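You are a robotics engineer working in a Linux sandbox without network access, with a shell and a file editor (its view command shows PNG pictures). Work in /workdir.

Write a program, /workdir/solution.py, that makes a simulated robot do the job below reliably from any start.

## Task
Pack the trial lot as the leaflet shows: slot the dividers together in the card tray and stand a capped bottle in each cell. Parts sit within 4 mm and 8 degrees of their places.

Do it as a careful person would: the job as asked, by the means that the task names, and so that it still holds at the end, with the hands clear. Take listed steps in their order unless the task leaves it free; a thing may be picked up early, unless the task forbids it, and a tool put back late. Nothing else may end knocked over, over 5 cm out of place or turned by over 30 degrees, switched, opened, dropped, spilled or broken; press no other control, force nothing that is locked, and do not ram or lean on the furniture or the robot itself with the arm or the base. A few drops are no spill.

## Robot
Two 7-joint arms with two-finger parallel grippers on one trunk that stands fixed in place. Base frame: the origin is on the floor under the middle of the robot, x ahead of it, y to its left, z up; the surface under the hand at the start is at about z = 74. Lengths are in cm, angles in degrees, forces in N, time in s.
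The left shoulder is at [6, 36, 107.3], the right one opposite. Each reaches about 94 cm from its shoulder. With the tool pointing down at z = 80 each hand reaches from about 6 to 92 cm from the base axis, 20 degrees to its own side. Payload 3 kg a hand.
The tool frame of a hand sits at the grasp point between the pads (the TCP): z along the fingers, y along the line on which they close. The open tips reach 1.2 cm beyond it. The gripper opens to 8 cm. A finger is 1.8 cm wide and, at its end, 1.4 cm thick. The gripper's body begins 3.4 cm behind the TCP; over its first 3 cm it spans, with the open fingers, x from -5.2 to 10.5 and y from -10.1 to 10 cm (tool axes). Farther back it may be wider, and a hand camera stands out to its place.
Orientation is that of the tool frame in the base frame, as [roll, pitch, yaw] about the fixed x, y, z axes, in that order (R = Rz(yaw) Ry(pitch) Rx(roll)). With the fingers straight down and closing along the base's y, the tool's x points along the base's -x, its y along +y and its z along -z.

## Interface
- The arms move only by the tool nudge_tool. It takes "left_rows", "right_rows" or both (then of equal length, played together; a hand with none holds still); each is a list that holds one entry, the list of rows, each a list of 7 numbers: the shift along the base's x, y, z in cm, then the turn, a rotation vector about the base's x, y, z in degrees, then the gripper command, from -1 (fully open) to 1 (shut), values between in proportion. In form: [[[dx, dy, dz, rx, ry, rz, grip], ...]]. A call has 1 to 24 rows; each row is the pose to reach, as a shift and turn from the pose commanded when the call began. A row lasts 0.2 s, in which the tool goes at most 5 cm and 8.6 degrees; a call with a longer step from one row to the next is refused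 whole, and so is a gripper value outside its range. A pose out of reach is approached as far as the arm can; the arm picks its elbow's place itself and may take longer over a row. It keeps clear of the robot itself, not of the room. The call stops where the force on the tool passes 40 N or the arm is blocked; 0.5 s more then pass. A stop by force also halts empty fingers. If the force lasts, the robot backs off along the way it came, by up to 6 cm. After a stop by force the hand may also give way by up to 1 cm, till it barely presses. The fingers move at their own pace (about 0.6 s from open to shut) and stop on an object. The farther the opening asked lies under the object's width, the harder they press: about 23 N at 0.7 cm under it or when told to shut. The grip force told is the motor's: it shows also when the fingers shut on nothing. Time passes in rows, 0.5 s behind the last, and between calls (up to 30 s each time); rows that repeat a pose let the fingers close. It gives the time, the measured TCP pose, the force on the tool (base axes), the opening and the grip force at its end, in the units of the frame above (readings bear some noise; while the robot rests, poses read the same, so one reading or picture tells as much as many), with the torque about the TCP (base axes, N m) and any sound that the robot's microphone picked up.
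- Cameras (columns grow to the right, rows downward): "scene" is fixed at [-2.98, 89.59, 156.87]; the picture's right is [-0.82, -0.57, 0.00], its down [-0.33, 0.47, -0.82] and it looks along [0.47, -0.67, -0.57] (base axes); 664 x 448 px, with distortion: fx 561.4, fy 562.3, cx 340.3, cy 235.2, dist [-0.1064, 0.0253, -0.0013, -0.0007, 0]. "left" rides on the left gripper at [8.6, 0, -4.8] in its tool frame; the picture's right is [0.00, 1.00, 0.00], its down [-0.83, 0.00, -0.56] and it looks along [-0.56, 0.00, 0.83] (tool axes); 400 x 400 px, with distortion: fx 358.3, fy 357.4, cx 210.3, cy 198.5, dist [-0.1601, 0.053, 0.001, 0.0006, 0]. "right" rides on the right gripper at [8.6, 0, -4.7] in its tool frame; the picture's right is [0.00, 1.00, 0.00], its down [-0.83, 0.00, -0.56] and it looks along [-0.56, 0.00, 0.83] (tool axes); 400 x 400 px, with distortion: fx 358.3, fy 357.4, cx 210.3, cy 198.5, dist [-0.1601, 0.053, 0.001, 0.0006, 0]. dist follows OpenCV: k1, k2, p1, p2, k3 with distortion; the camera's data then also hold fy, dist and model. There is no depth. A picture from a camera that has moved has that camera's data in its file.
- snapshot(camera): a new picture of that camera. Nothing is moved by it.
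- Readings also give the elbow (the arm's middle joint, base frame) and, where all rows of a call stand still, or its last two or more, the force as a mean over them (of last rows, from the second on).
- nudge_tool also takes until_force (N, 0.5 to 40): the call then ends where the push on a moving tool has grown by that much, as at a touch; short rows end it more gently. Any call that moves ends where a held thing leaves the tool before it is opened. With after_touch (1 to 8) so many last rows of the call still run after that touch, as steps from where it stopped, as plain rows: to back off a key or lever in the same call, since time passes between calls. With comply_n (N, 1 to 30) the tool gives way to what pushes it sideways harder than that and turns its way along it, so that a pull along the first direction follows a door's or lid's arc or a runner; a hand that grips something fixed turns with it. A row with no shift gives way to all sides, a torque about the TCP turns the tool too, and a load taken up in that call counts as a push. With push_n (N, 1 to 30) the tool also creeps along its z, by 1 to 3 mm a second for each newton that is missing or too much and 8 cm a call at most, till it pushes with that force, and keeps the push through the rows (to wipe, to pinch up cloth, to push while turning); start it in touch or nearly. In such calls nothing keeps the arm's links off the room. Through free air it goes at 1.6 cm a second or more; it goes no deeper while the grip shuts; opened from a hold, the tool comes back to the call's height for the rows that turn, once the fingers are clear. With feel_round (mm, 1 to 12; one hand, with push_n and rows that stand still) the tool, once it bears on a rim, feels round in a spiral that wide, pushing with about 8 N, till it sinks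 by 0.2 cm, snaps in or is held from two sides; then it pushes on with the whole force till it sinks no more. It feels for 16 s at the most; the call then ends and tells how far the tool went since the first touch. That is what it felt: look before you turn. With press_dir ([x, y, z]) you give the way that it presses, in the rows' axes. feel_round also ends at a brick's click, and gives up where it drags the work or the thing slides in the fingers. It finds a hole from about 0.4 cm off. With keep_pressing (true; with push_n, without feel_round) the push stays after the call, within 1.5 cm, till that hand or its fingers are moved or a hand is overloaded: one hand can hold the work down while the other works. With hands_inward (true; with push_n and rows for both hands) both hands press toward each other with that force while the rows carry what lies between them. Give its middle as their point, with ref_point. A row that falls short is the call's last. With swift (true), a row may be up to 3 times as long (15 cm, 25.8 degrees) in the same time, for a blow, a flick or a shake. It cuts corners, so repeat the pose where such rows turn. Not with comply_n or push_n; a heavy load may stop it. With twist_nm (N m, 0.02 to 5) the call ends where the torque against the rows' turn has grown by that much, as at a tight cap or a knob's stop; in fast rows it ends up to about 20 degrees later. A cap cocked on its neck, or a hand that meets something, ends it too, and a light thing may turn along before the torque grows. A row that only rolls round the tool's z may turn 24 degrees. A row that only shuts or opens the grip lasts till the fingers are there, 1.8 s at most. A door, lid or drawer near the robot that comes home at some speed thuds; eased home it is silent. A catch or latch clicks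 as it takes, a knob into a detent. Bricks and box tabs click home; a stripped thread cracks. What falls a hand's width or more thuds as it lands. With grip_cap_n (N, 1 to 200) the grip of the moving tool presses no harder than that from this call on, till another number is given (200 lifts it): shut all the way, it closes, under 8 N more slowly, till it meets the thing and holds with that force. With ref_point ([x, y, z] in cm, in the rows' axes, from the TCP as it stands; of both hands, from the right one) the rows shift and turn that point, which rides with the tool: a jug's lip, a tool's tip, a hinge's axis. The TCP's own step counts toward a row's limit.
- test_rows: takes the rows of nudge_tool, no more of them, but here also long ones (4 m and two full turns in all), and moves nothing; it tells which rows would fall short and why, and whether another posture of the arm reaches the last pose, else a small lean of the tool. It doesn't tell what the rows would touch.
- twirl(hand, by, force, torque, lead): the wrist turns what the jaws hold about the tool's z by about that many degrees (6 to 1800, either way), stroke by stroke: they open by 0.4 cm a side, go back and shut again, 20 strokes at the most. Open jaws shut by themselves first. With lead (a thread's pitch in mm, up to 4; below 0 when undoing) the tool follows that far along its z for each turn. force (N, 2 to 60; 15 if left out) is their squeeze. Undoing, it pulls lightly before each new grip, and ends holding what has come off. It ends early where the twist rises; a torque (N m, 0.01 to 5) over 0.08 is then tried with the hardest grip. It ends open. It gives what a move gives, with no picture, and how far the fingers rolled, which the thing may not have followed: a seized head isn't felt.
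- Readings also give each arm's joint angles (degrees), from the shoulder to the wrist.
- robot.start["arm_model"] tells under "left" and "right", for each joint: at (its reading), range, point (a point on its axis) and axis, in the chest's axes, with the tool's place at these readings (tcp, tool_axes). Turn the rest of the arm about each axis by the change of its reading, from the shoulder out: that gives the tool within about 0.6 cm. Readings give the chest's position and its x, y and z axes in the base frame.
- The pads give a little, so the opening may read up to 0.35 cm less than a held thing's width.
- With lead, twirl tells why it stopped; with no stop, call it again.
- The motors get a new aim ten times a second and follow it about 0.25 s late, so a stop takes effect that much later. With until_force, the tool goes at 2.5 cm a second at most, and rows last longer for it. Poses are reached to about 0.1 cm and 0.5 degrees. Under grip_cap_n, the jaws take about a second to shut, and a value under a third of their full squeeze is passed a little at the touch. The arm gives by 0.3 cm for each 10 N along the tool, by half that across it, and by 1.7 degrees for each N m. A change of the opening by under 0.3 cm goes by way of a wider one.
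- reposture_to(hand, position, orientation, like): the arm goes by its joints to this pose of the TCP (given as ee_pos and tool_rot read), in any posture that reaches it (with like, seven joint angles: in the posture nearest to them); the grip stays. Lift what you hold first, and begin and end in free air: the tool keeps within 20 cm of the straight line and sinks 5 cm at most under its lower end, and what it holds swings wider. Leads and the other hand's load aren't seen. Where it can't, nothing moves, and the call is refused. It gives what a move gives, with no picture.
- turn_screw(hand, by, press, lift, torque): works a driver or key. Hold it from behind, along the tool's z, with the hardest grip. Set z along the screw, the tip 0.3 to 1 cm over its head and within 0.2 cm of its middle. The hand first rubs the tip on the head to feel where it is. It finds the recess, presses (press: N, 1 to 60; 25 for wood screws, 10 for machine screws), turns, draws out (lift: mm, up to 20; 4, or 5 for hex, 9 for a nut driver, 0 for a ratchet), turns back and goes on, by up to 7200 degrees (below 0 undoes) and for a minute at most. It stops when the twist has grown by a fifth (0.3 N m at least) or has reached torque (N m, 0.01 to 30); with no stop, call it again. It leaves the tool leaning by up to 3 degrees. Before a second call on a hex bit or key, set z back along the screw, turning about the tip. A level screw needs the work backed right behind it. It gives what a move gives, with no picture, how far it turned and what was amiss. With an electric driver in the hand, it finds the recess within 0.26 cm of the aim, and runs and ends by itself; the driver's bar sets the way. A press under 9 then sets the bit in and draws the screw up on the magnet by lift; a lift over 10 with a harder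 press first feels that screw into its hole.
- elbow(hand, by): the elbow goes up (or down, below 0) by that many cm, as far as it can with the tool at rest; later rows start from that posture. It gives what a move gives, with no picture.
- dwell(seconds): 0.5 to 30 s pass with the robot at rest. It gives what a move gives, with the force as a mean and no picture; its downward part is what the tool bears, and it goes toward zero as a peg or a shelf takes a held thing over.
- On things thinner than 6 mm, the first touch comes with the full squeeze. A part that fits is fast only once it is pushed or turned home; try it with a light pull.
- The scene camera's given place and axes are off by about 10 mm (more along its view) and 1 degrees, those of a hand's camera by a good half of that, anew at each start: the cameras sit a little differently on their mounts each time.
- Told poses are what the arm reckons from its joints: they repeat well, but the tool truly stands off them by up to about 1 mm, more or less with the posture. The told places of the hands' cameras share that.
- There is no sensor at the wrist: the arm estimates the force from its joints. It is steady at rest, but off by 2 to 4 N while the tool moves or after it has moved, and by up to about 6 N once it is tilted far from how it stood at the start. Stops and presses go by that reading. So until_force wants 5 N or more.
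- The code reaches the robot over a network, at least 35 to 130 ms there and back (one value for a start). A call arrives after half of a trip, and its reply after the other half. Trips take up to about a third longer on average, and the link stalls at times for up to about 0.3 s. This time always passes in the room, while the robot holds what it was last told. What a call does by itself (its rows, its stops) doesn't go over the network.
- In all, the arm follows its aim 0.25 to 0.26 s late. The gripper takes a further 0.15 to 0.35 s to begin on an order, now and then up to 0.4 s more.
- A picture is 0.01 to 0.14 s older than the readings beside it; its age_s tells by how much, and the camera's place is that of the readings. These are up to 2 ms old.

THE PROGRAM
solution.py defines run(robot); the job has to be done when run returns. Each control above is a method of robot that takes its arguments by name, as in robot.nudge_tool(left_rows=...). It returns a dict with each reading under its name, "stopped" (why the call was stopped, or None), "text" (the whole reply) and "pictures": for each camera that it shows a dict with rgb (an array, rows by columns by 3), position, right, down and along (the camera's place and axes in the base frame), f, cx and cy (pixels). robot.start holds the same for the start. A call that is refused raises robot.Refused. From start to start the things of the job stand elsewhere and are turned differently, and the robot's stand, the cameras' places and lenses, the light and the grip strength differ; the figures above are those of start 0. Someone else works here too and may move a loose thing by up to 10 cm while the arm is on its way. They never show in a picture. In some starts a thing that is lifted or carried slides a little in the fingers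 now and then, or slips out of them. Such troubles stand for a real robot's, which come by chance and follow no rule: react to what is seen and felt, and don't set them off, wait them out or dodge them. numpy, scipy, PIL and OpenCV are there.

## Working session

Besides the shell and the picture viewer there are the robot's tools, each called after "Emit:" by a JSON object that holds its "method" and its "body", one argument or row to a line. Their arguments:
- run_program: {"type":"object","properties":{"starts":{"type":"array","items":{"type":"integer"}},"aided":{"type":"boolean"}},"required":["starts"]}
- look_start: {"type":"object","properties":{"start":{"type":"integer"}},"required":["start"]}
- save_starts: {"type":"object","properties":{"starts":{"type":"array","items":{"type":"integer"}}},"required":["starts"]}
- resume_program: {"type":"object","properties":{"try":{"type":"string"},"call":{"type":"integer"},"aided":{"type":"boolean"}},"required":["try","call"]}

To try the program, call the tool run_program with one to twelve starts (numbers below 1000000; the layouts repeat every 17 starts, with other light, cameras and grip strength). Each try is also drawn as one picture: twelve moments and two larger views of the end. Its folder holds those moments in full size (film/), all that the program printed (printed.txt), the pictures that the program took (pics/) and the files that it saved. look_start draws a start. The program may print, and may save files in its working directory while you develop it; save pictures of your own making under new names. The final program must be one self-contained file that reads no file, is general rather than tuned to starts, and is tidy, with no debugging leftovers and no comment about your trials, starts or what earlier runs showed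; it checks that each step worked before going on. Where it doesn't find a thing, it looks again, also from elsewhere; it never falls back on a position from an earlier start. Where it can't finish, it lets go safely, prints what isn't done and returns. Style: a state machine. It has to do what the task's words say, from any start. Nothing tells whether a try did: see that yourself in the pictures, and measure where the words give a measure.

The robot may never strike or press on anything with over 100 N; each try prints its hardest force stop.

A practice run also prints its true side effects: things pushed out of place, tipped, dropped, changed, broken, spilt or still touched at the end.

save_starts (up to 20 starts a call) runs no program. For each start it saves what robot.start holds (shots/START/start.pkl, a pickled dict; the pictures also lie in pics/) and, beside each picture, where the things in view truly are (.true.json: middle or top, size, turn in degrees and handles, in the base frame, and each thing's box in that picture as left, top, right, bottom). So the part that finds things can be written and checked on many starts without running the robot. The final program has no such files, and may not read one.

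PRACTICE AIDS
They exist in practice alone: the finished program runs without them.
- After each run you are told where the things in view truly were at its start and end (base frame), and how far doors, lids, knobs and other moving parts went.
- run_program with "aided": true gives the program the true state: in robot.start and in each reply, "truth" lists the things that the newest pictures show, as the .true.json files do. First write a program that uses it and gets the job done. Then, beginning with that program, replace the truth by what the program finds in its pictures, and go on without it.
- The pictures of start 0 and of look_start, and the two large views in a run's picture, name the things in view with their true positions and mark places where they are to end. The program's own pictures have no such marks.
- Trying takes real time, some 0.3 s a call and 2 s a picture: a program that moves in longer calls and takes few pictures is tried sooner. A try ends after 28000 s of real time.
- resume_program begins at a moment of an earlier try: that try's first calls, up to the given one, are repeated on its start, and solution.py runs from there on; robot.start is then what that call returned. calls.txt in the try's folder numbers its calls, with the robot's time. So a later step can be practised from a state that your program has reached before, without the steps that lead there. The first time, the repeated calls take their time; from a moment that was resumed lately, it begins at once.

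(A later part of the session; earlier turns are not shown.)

View /workdir/tmp/m0.png

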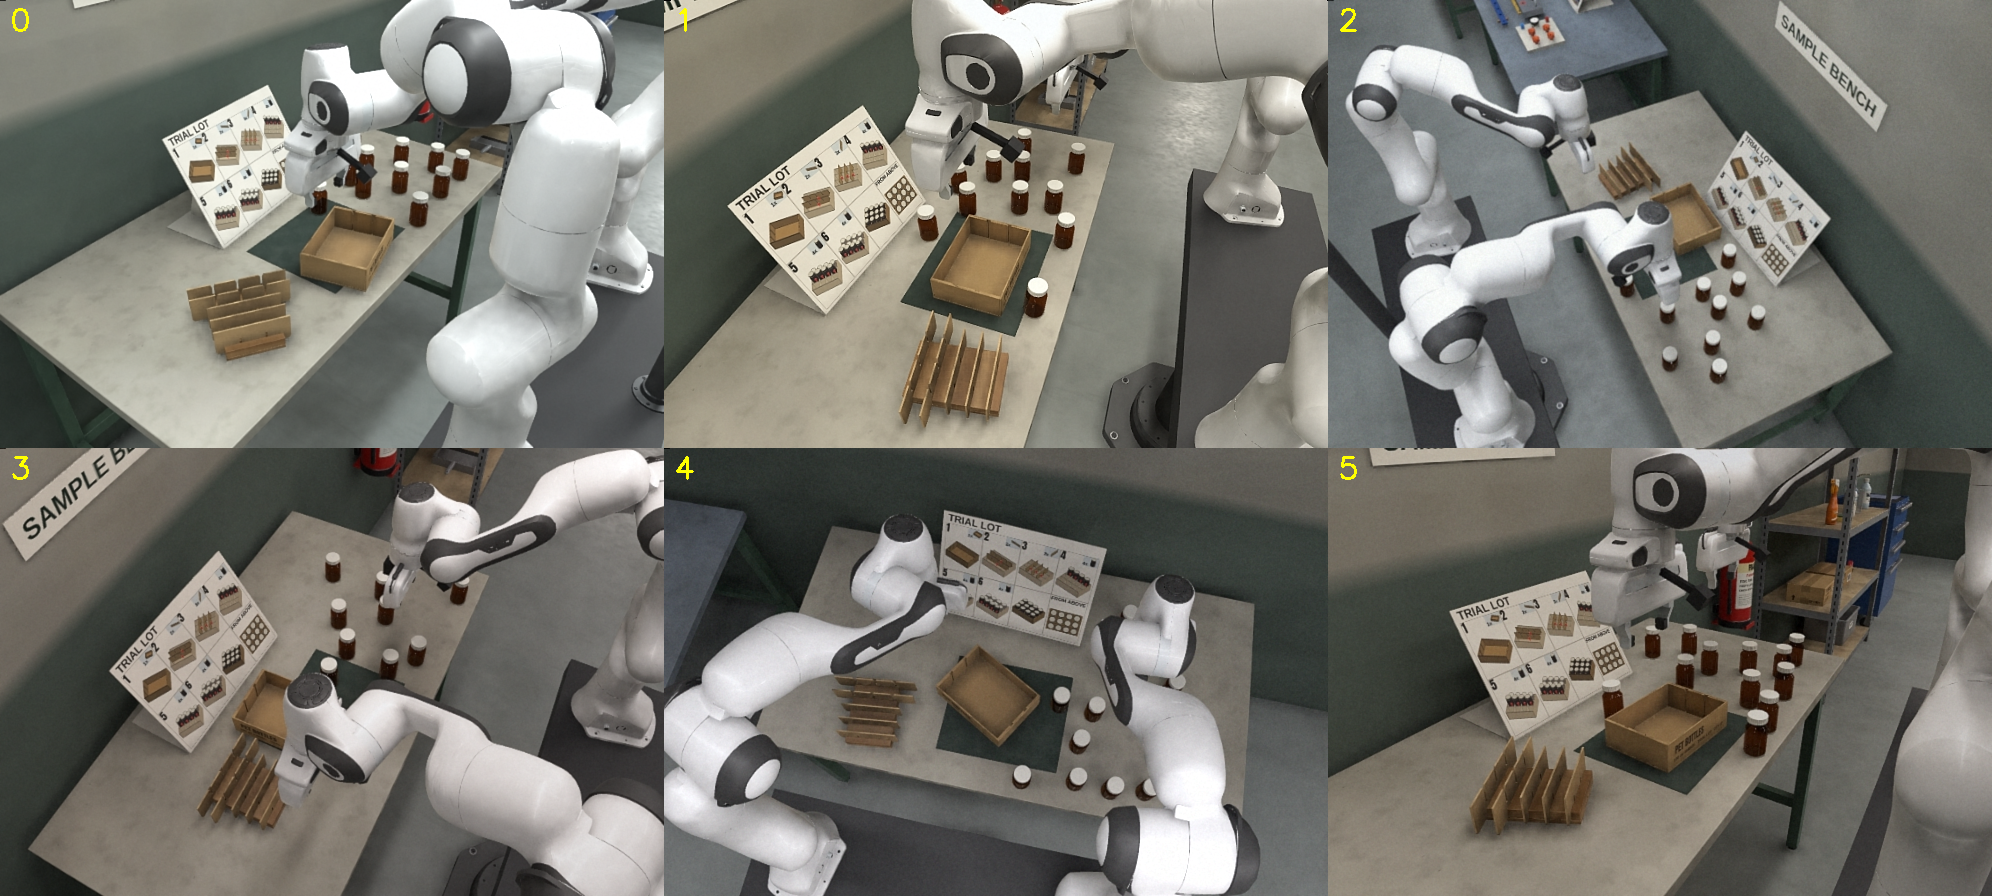

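View /workdir/tmp/m1.png

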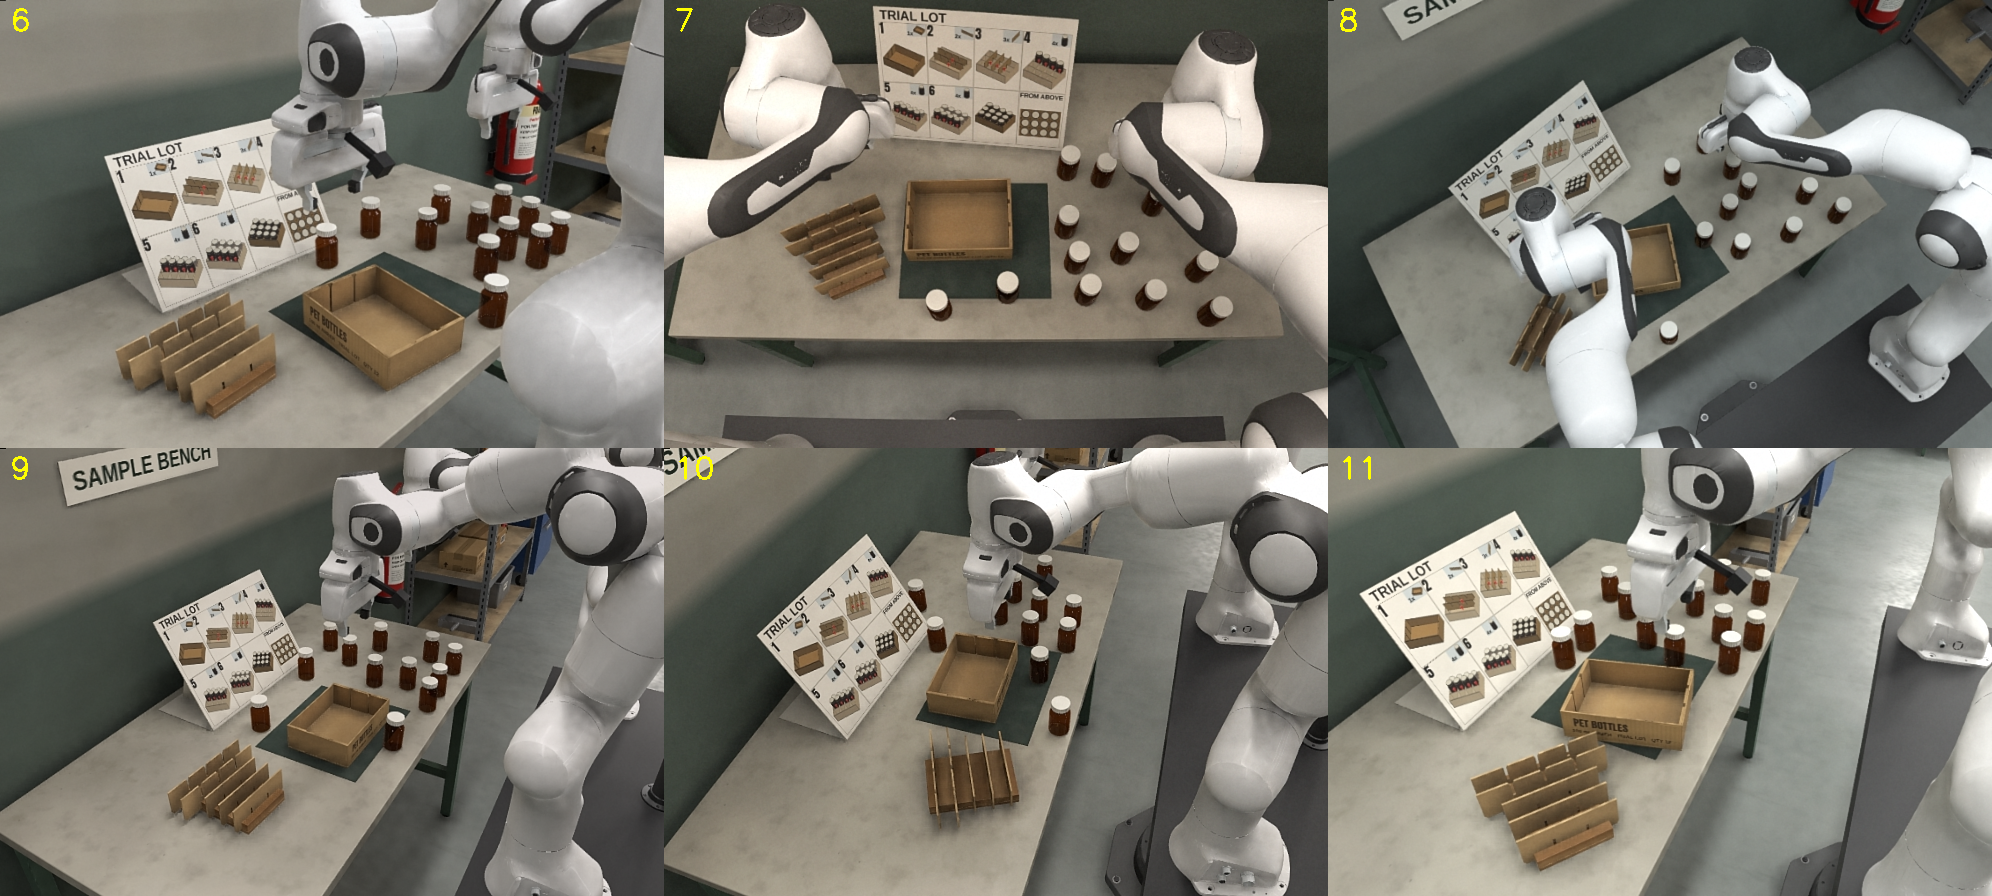

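View /workdir/tmp/m2.png

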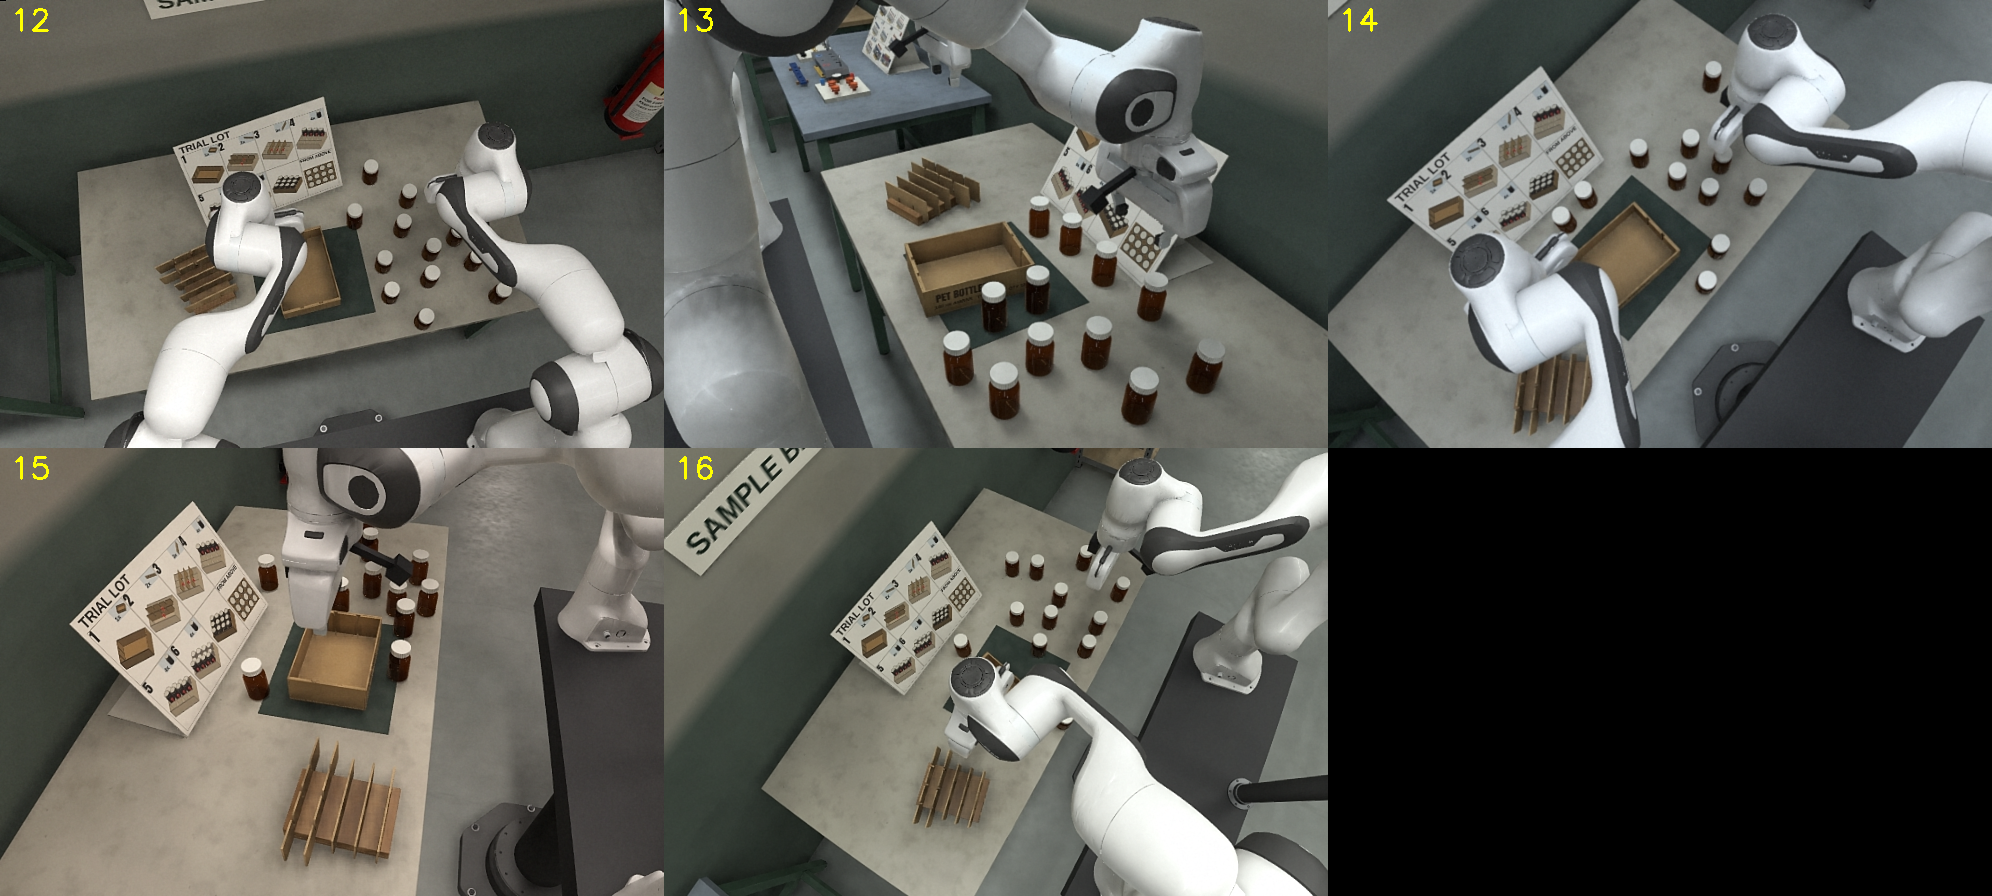

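```bash
cd /workdir; cat > base.py <<'E'
import math, time, pickle, os
import numpy as np, cv2
from scipy.spatial.transform import Rotation as Rot

def Rz(d): return Rot.from_euler('z', d, degrees=True).as_matrix()
def Ry(d): return Rot.from_euler('y', d, degrees=True).as_matrix()
DOWN = np.diag([-1., 1., -1.])
def tool(yaw=0., pitch=0.):
    return Rz(yaw) @ Ry(pitch) @ DOWN

class Bot:
    def __init__(s, robot):
        s.r = robot; s.last = robot.start
        s.cmd = {h: s.pose(h) for h in ('left', 'right')}
        s.grip = {'left': -1., 'right': -1.}
    def pose(s, h):
        return np.array(s.last[h + '_ee_pos'], float), Rot.from_euler('xyz', s.last[h + '_tool_rot'], degrees=True).as_matrix()
    def go(s, h, p, R=None, grip=None, step=4.5, turn=8., hold=0, **kw):
        p0, R0 = s.cmd[h]
        p = np.array(p, float); R = R0 if R is None else R
        if grip is not None: s.grip[h] = grip
        rv = Rot.from_matrix(R @ R0.T).as_rotvec(degrees=True)
        n = max(1, math.ceil(np.linalg.norm(p - p0) / step), math.ceil(np.linalg.norm(rv) / turn))
        if n + hold > 24:
            s.go(h, (p + p0) / 2, Rot.from_rotvec(rv / 2, degrees=True).as_matrix() @ R0, None, step, turn, 0, **kw)
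            return s.go(h, p, R, None, step, turn, hold, **kw)
        rows = [[*map(float, (p - p0) * k / n), *map(float, rv * k / n), s.grip[h]] for k in range(1, n + 1)]
        rows += [rows[-1]] * hold
        t = time.time()
        s.last = s.r.nudge_tool(**{h + '_rows': [rows]}, **kw)
        s.cmd[h] = (p, R)
        if s.last['stopped']: s.cmd[h] = s.pose(h)
        print('go', h, p, 'got', s.last[h + '_ee_pos'], s.last[h + '_tool_rot'], s.last[h + '_wrist_force'], s.last[h+'_opening'], s.last['stopped'], list(s.last.get('pictures', {})), round(time.time() - t, 2), s.last['clock'])
        return s.last
    def snap(s, c, name=None):
        t = time.time()
        r = s.r.snapshot(camera=c)
        print('snap', c, round(time.time() - t, 2), r.get('clock'), list(r))
        if name: pickle.dump(r, open(name + '.pkl', 'wb'))
        return r
E
cat base.py > solution.py; cat >> solution.py <<'E'

def run(robot):
    print(os.getcwd(), os.listdir('.'), [m for m in dir(robot) if not m.startswith('_')])
    b = Bot(robot)
    r = b.go('left', [58, 10, 103], tool(0, -20))
    print(r['text']); print(list(r))
    r = b.snap('left', 'a'); print(r['text'])
    b.go('left', [66, 8, 100], tool(0, -20)); b.snap('left', 'b')
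    b.go('left', [66, -4, 100], tool(0, -20)); b.snap('left', 'c')
    b.go('left', [66, 8, 92], tool(0, -20)); b.snap('left', 'b2')
    b.go('left', [66, -4, 92], tool(0, -20)); b.snap('left', 'c2')
    b.go('left', [60, -2, 103], tool(14, 34)); b.snap('left', 'd')
    b.go('left', [53, -2, 93], tool(14, 0)); b.snap('left', 'e')
    b.go('left', [56, -2, 90], tool(-76, 0)); b.snap('left', 'f')
    b.go('left', [62, 28, 100], tool(-35, 34)); b.snap('left', 'g')
    b.go('left', [58, 30, 92], tool(-35, 0)); b.snap('left', 'h')
    b.go('left', [60, 30, 90], tool(55, 0)); b.snap('left', 'i')
    b.go('right', [49.2, -25.3, 90], tool(0, 0)); b.snap('right', 'j')
    b.go('right', [42, -25.3, 86], tool(0, -15)); b.snap('right', 'k')
E
```

```text
(no output)
```

Emit:
{"method": "run_program", "body": {
  "starts": [0],
  "aided": true
}}

```text
start 0: the program ran to its end; ended at 23 s after 26 calls; force stops 0; side effects: none; picture: runs/002_start0/film.png
truly, at the start (base frame, cm): card tray middle [55.8, -2.1, 77.4], turned -76.0 degrees; short divider middle [54.3, 34.0, 77.7], turned -125.0 degrees; short divider middle [57.2, 32.0, 77.7], turned -125.0 degrees; short divider middle [60.2, 29.9, 77.7], turned -125.0 degrees; long divider middle [63.1, 27.8, 77.7], turned -125.0 degrees; long divider middle [66.1, 25.7, 77.7], turned -125.0 degrees; capped bottle middle [68.7, -28.7, 78.4], turned -97.0 degrees; capped bottle middle [49.2, -25.3, 78.4], turned -100.0 degrees; capped bottle middle [50.8, -42.1, 78.4], turned -82.0 degrees; capped bottle middle [58.8, -54.7, 78.4], turned 163.0 degrees; capped bottle middle [61.6, -37.2, 78.4], turned 2.0 degrees; capped bottle middle [69.5, -51.9, 78.4], turned 97.0 degrees; capped bottle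 middle [73.9, -14.4, 78.6], turned 38.0 degrees; capped bottle middle [86.3, -50.4, 78.4], turned 153.0 degrees; capped bottle middle [75.5, -32.3, 78.4], turned -9.0 degrees; capped bottle middle [83.5, -35.9, 78.4], turned -80.0 degrees
truly, at the end (base frame, cm): card tray middle [55.8, -2.1, 77.4], turned -76.0 degrees; short divider middle [54.3, 34.0, 77.7], turned -125.0 degrees; short divider middle [57.2, 32.0, 77.7], turned -125.0 degrees; short divider middle [60.2, 29.9, 77.7], turned -125.0 degrees; long divider middle [63.1, 27.8, 77.7], turned -125.0 degrees; long divider middle [66.1, 25.7, 77.7], turned -125.0 degrees; capped bottle middle [68.7, -28.7, 78.4], turned -97.0 degrees; capped bottle middle [49.2, -25.3, 78.4], turned -100.0 degrees; capped bottle middle [50.8, -42.1, 78.4], turned -82.0 degrees; capped bottle middle [58.8, -54.7, 78.4], turned 163.0 degrees; capped bottle middle [61.6, -37.2, 78.4], turned 2.0 degrees; capped bottle middle [69.5, -51.9, 78.4], turned 97.0 degrees; capped bottle middle [73.9, -14.4, 78.6], turned 38.0 degrees; capped bottle middle [86.3, -50.4, 78.4], turned 153.0 degrees; capped bottle middle [75.5, -32.3, 78.4], turned -9.0 degrees; capped bottle middle [83.5, -35.9, 78.4], turned -80.0 degrees
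ight_ee_pos', 'right_tool_rot', 'right_wrist_force', 'right_ft_torque', 'right_opening', 'right_grip_force', 'right_joint angles', 'right_elbow', "left joints allow a turn about the tool's z of", 'chest position', 'chest axes', 'truth', 'pictures']
snap left 1.04 None ['stopped', 'text', 'taken', 'truth', 'pictures']
taken
go left [ 66.   8. 100.] got [65.95, 8.02, 100.06] [179.9, 19.8, -179.8] [-1.4, 2.4, 1.0] 8.0 None [] 0.57 2.1
snap left 0.78 None ['stopped', 'text', 'taken', 'truth', 'pictures']
go left [ 66.  -4. 100.] got [65.99, -3.97, 99.95] [179.8, 19.8, -179.8] [-1.6, 1.8, -0.5] 8.0 None [] 0.63 3.3
snap left 0.92 None ['stopped', 'text', 'taken', 'truth', 'pictures']
go left [66.  8. 92.] got [66.01, 7.96, 92.05] [-179.9, 20.0, -179.9] [-0.8, -0.5, -0.2] 8.0 None [] 0.8 4.7
snap left 1.16 None ['stopped', 'text', 'taken', 'truth', 'pictures']
go left [66. -4. 92.] got [66.07, -3.98, 92.05] [179.8, 19.9, -179.8] [-1.9, 0.6, 0.6] 8.0 None [] 0.65 5.9
snap left 2.08 None ['stopped', 'text', 'taken', 'truth', 'pictures']
go left [ 60.  -2. 103.] got [60.03, -2.02, 102.96] [180.0, -33.9, -166.0] [0.9, 1.2, 0.6] 8.0 None [] 1.11 8.0
snap left 1.29 None ['stopped', 'text', 'taken', 'truth', 'pictures']
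go left [53. -2. 93.] got [53.05, -1.97, 92.99] [180.0, 0.0, -166.1] [-0.8, -0.8, -1.4] 8.0 None [] 0.9 9.6
snap left 1.04 None ['stopped', 'text', 'taken', 'truth', 'pictures']
go left [56. -2. 90.] got [56.1, -2.03, 89.99] [179.8, -0.2, 103.6] [-0.5, 0.7, -0.7] 8.0 None [] 1.45 12.6
snap left 2.18 None ['stopped', 'text', 'taken', 'truth', 'pictures']
go left [ 62.  28. 100.] got [62.0, 27.98, 100.06] [-179.8, -34.0, 144.7] [-1.0, -1.0, 0.2] 8.0 None [] 1.41 14.8
snap left 1.3 None ['stopped', 'text', 'taken', 'truth', 'pictures']
go left [58. 30. 92.] got [58.08, 29.99, 92.03] [179.9, -0.1, 144.9] [-0.7, -0.6, -1.1] 8.0 None [] 0.82 16.4
snap left 1.1 None ['stopped', 'text', 'taken', 'truth', 'pictures']
go left [60. 30. 90.] got [60.01, 29.94, 90.03] [-180.0, 0.3, -124.8] [-3.5, -0.8, 1.2] 8.0 None [] 1.56 19.4
snap left 2.18 None ['stopped', 'text', 'taken', 'truth', 'pictures']
go right [ 49.2 -25.3  90. ] got [49.21, -25.32, 90.04] [180.0, 0.0, 180.0] [-0.8, -0.1, 1.3] 8.0 None [] 0.99 21.1
snap right 1.15 None ['stopped', 'text', 'taken', 'truth', 'pictures']
go right [ 42.  -25.3  86. ] got [42.01, -25.33, 86.05] [-179.8, 15.0, 179.9] [-0.2, 0.3, 0.5] 8.0 None [] 0.97 22.8
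snap right 0.97 None ['stopped', 'text', 'taken', 'truth', 'pictures']
```

```bash
cd /workdir; ls -R runs | head -90; head -c 4500 runs/002_start0/printed.txt; cat runs/002_start0/calls.txt | head
```

```text
runs:
002_start0

runs/002_start0:
a.pkl
b.pkl
b2.pkl
c.pkl
c2.pkl
calls.txt
d.pkl
e.pkl
f.pkl
film
film.png
g.pkl
h.pkl
i.pkl
j.pkl
k.pkl
pics
printed.txt
solution.py

runs/002_start0/film:
00_0s.png
01_0s.png
02_6s.png
03_6s.png
04_6s.png
05_13s.png
06_13s.png
07_19s.png
08_19s.png
09_19s.png
10_23s.png
11_23s.png

runs/002_start0/pics:
000_left.json
000_left.png
000_right.json
000_right.png
000_scene.json
000_scene.png
002_left.json
002_left.png
004_left.json
004_left.png
006_left.json
006_left.png
008_left.json
008_left.png
011_left.json
011_left.png
013_left.json
013_left.png
015_left.json
015_left.png
018_left.json
018_left.png
020_left.json
020_left.png
022_left.json
022_left.png
025_left.json
025_left.png
027_right.json
027_right.png
029_right.json
029_right.png
/workdir/runs/002_start0 ['.link', 'solution.py', 'printed.txt', 'pics'] ['Refused', 'start']
go left [ 58.  10. 103.] got [58.02, 9.91, 103.0] [-180.0, 19.6, -179.8] [-0.9, -0.8, -0.2] 8.0 None [] 0.71 1.1
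clock: 1.1
left_ee_pos: [58.02, 9.91, 103.0]
left_tool_rot: [-180.0, 19.6, -179.8]
left_wrist_force: [-0.9, -0.8, -0.2]
left_ft_torque: [0.05, -0.04, 0.06]
left_opening: 8.0
left_grip_force: 0.0
left_joint angles: [21.0, 1.6, 6.8, 128.5, -16.9, 33.7, 40.7]
left_elbow: [14.11, 31.79, 138.69]
right_ee_pos: [44.44, -34.33, 107.84]
right_tool_rot: [180.0, 0.0, 180.0]
right_wrist_force: [-1.4, -0.7, 1.6]
right_ft_torque: [-0.07, -0.25, 0.03]
right_opening: 8.0
right_grip_force: 0.0
right_joint angles: [2.4, -29.2, 0.1, 146.6, 0.0, 62.5, 2.5]
right_elbow: [-2.2, -36.3, 138.88]
left joints allow a turn about the tool's z of: [250.0, -70.0]
chest position: [-0.02, 0.0, 107.31]
chest axes: [[1.0, 0.0, 0.0], [0.0, 1.0, 0.0001], [0.0, -0.0001, 1.0]]
['stopped', 'text', 'clock', 'left_ee_pos', 'left_tool_rot', 'left_wrist_force', 'left_ft_torque', 'left_opening', 'left_grip_force', 'left_joint angles', 'left_elbow', 'right_ee_pos', 'right_tool_rot', 'right_wrist_force', 'right_ft_torque', 'right_opening', 'right_grip_force', 'right_joint angles', 'right_elbow', "left joints allow a turn about the tool's z of", 'chest position', 'chest axes', 'truth', 'pictures']
snap left 1.04 None ['stopped', 'text', 'taken', 'truth', 'pictures']
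taken
go left [ 66.   8. 100.] got [65.95, 8.02, 100.06] [179.9, 19.8, -179.8] [-1.4, 2.4, 1.0] 8.0 None [] 0.57 2.1
snap left 0.78 None ['stopped', 'text', 'taken', 'truth', 'pictures']
go left [ 66.  -4. 100.] got [65.99, -3.97, 99.95] [179.8, 19.8, -179.8] [-1.6, 1.8, -0.5] 8.0 None [] 0.63 3.3
snap left 0.92 None ['stopped', 'text', 'taken', 'truth', 'pictures']
go left [66.  8. 92.] got [66.01, 7.96, 92.05] [-179.9, 20.0, -179.9] [-0.8, -0.5, -0.2] 8.0 None [] 0.8 4.7
snap left 1.16 None ['stopped', 'text', 'taken', 'truth', 'pictures']
go left [66. -4. 92.] got [66.07, -3.98, 92.05] [179.8, 19.9, -179.8] [-1.9, 0.6, 0.6] 8.0 None [] 0.65 5.9
snap left 2.08 None ['stopped', 'text', 'taken', 'truth', 'pictures']
go left [ 60.  -2. 103.] got [60.03, -2.02, 102.96] [180.0, -33.9, -166.0] [0.9, 1.2, 0.6] 8.0 None [] 1.11 8.0
snap left 1.29 None ['stopped', 'text', 'taken', 'truth', 'pictures']
go left [53. -2. 93.] got [53.05, -1.97, 92.99] [180.0, 0.0, -166.1] [-0.8, -0.8, -1.4] 8.0 None [] 0.9 9.6
snap left 1.04 None ['stopped', 'text', 'taken', 'truth', 'pictures']
go left [56. -2. 90.] got [56.1, -2.03, 89.99] [179.8, -0.2, 103.6] [-0.5, 0.7, -0.7] 8.0 None [] 1.45 12.6
snap left 2.18 None ['stopped', 'text', 'taken', 'truth', 'pictures']
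go left [ 62.  28. 100.] got [62.0, 27.98, 100.06] [-179.8, -34.0, 144.7] [-1.0, -1.0, 0.2] 8.0 None [] 1.41 14.8
snap left 1.3 None ['stopped', 'text', 'taken', 'truth', 'pictures']
go left [58. 30. 92.] got [58.08, 29.99, 92.03] [179.9, -0.1, 144.9] [-0.7, -0.6, -1.1] 8.0 None [] 0.82 16.4
snap left 1.1 None ['stopped', 'text', 'taken', 'truth', 'pictures']
go left [60. 30. 90.] got [60.01, 29.94, 90.03] [-180.0, 0.3, -124.8] [-3.5, -0.8, 1.2] 8.0 None [] 1.56 19.4
snap left 2.18 None ['stopped', 'text', 'taken', 'truth', 'pictures']
go right [ 49.2 -25.3  90. ] got [49.21, -25.32, 90.04] [180.0, 0.0, 180.0] [-0.8, -0.1, 1.3] 8.0 None [] 0.99 21.1
snap right 1.15 None ['stopped', 'text', 'taken', 'truth', 'pictures']
go right [ 42.  -25.3  86. ] got [42.01, -25.33, 86.05] [-179.8, 15.0, 179.9] [-0.2, 0.3, 0.5] 8.0 None [] 0.97 22.8
snap right 0.97 None ['stopped', 'text', 'taken', 'truth', 'pictures']
1 1.1 s nudge_tool
2 1.2 s snapshot
3 2.1 s nudge_tool
4 2.2 s snapshot
5 3.3 s nudge_tool
6 3.4 s snapshot
7 4.7 s nudge_tool
8 4.8 s snapshot
9 5.9 s nudge_tool
10 6.0 s snapshot
```

View /workdir/runs/002_start0/film.png

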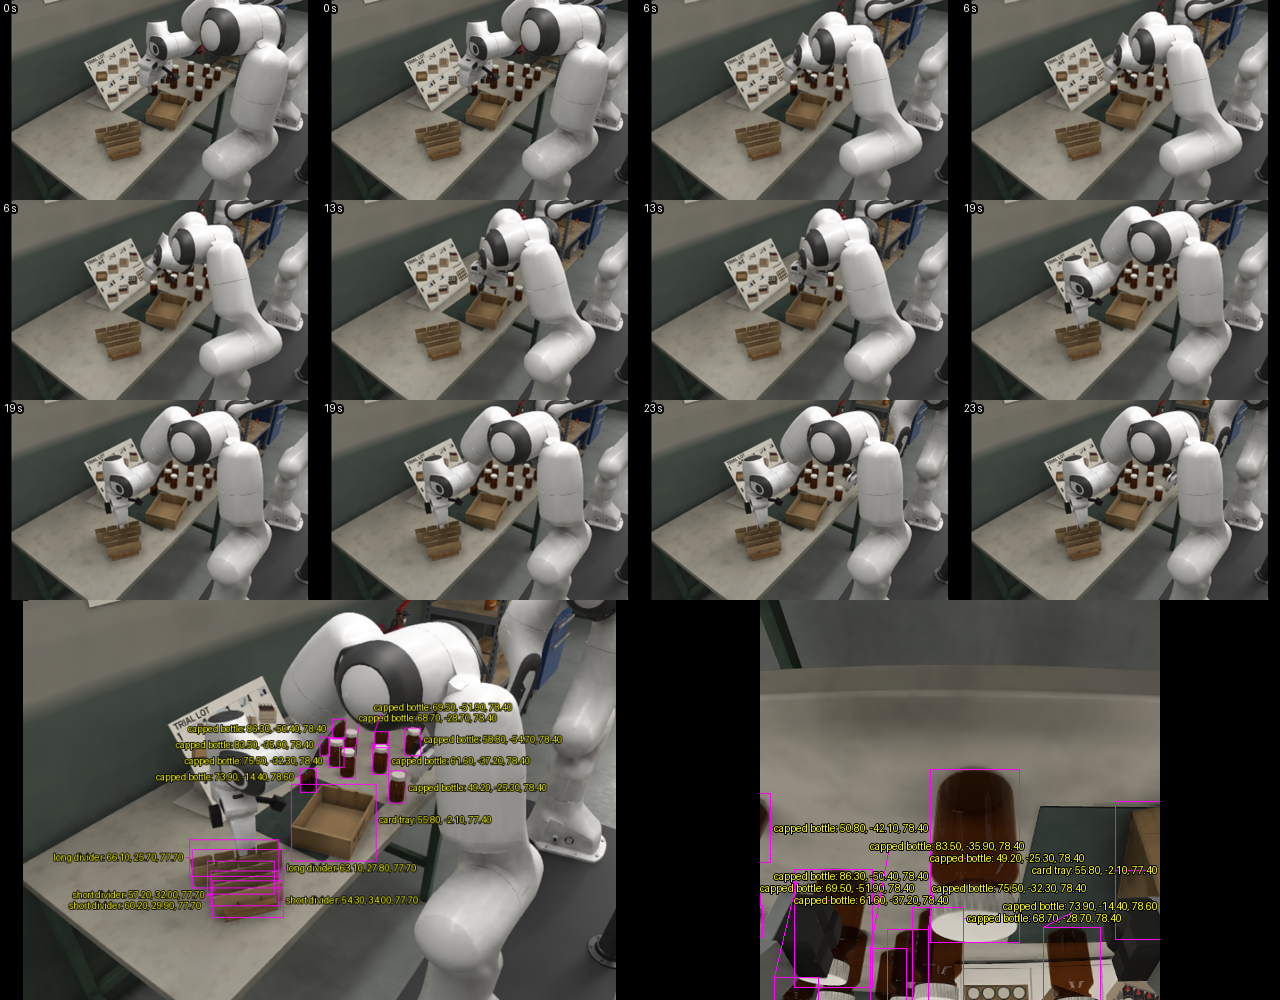

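```bash
cd /workdir; cat > mont.py <<'E'
import sys,cv2,numpy as np
def mont(files,out,cols=3,scale=1.5,rot=False):
    ims=[]
    for f in files:
        im=cv2.imread(f) if isinstance(f,str) else f
        if rot: im=im[::-1,::-1].copy()
        im=cv2.resize(im,None,fx=scale,fy=scale,interpolation=cv2.INTER_CUBIC)
        if isinstance(f,str): cv2.putText(im,f.split('/')[-1][:-4],(4,14),0,0.5,(0,255,255),1)
        ims.append(im)
    H=max(i.shape[0] for i in ims);W=max(i.shape[1] for i in ims)
    ims=[cv2.copyMakeBorder(i,0,H-i.shape[0],0,W-i.shape[1],cv2.BORDER_CONSTANT) for i in ims]
    while len(ims)%cols: ims.append(np.zeros_like(ims[0]))
    cv2.imwrite(out,np.vstack([np.hstack(ims[i:i+cols]) for i in range(0,len(ims),cols)]))
if __name__=='__main__':
    mont(sys.argv[5:],sys.argv[1],int(sys.argv[2]),float(sys.argv[3]),sys.argv[4]=='1')
E
P=runs/002_start0/pics; python3 mont.py tmp/a.png 2 2 1 $P/004_left.png $P/006_left.png $P/008_left.png $P/011_left.png;  python3 mont.py tmp/b.png 3 1.6 0 $P/013_left.png $P/015_left.png $P/018_left.png $P/020_left.png $P/022_left.png $P/025_left.png
```

```text
(no output)
```

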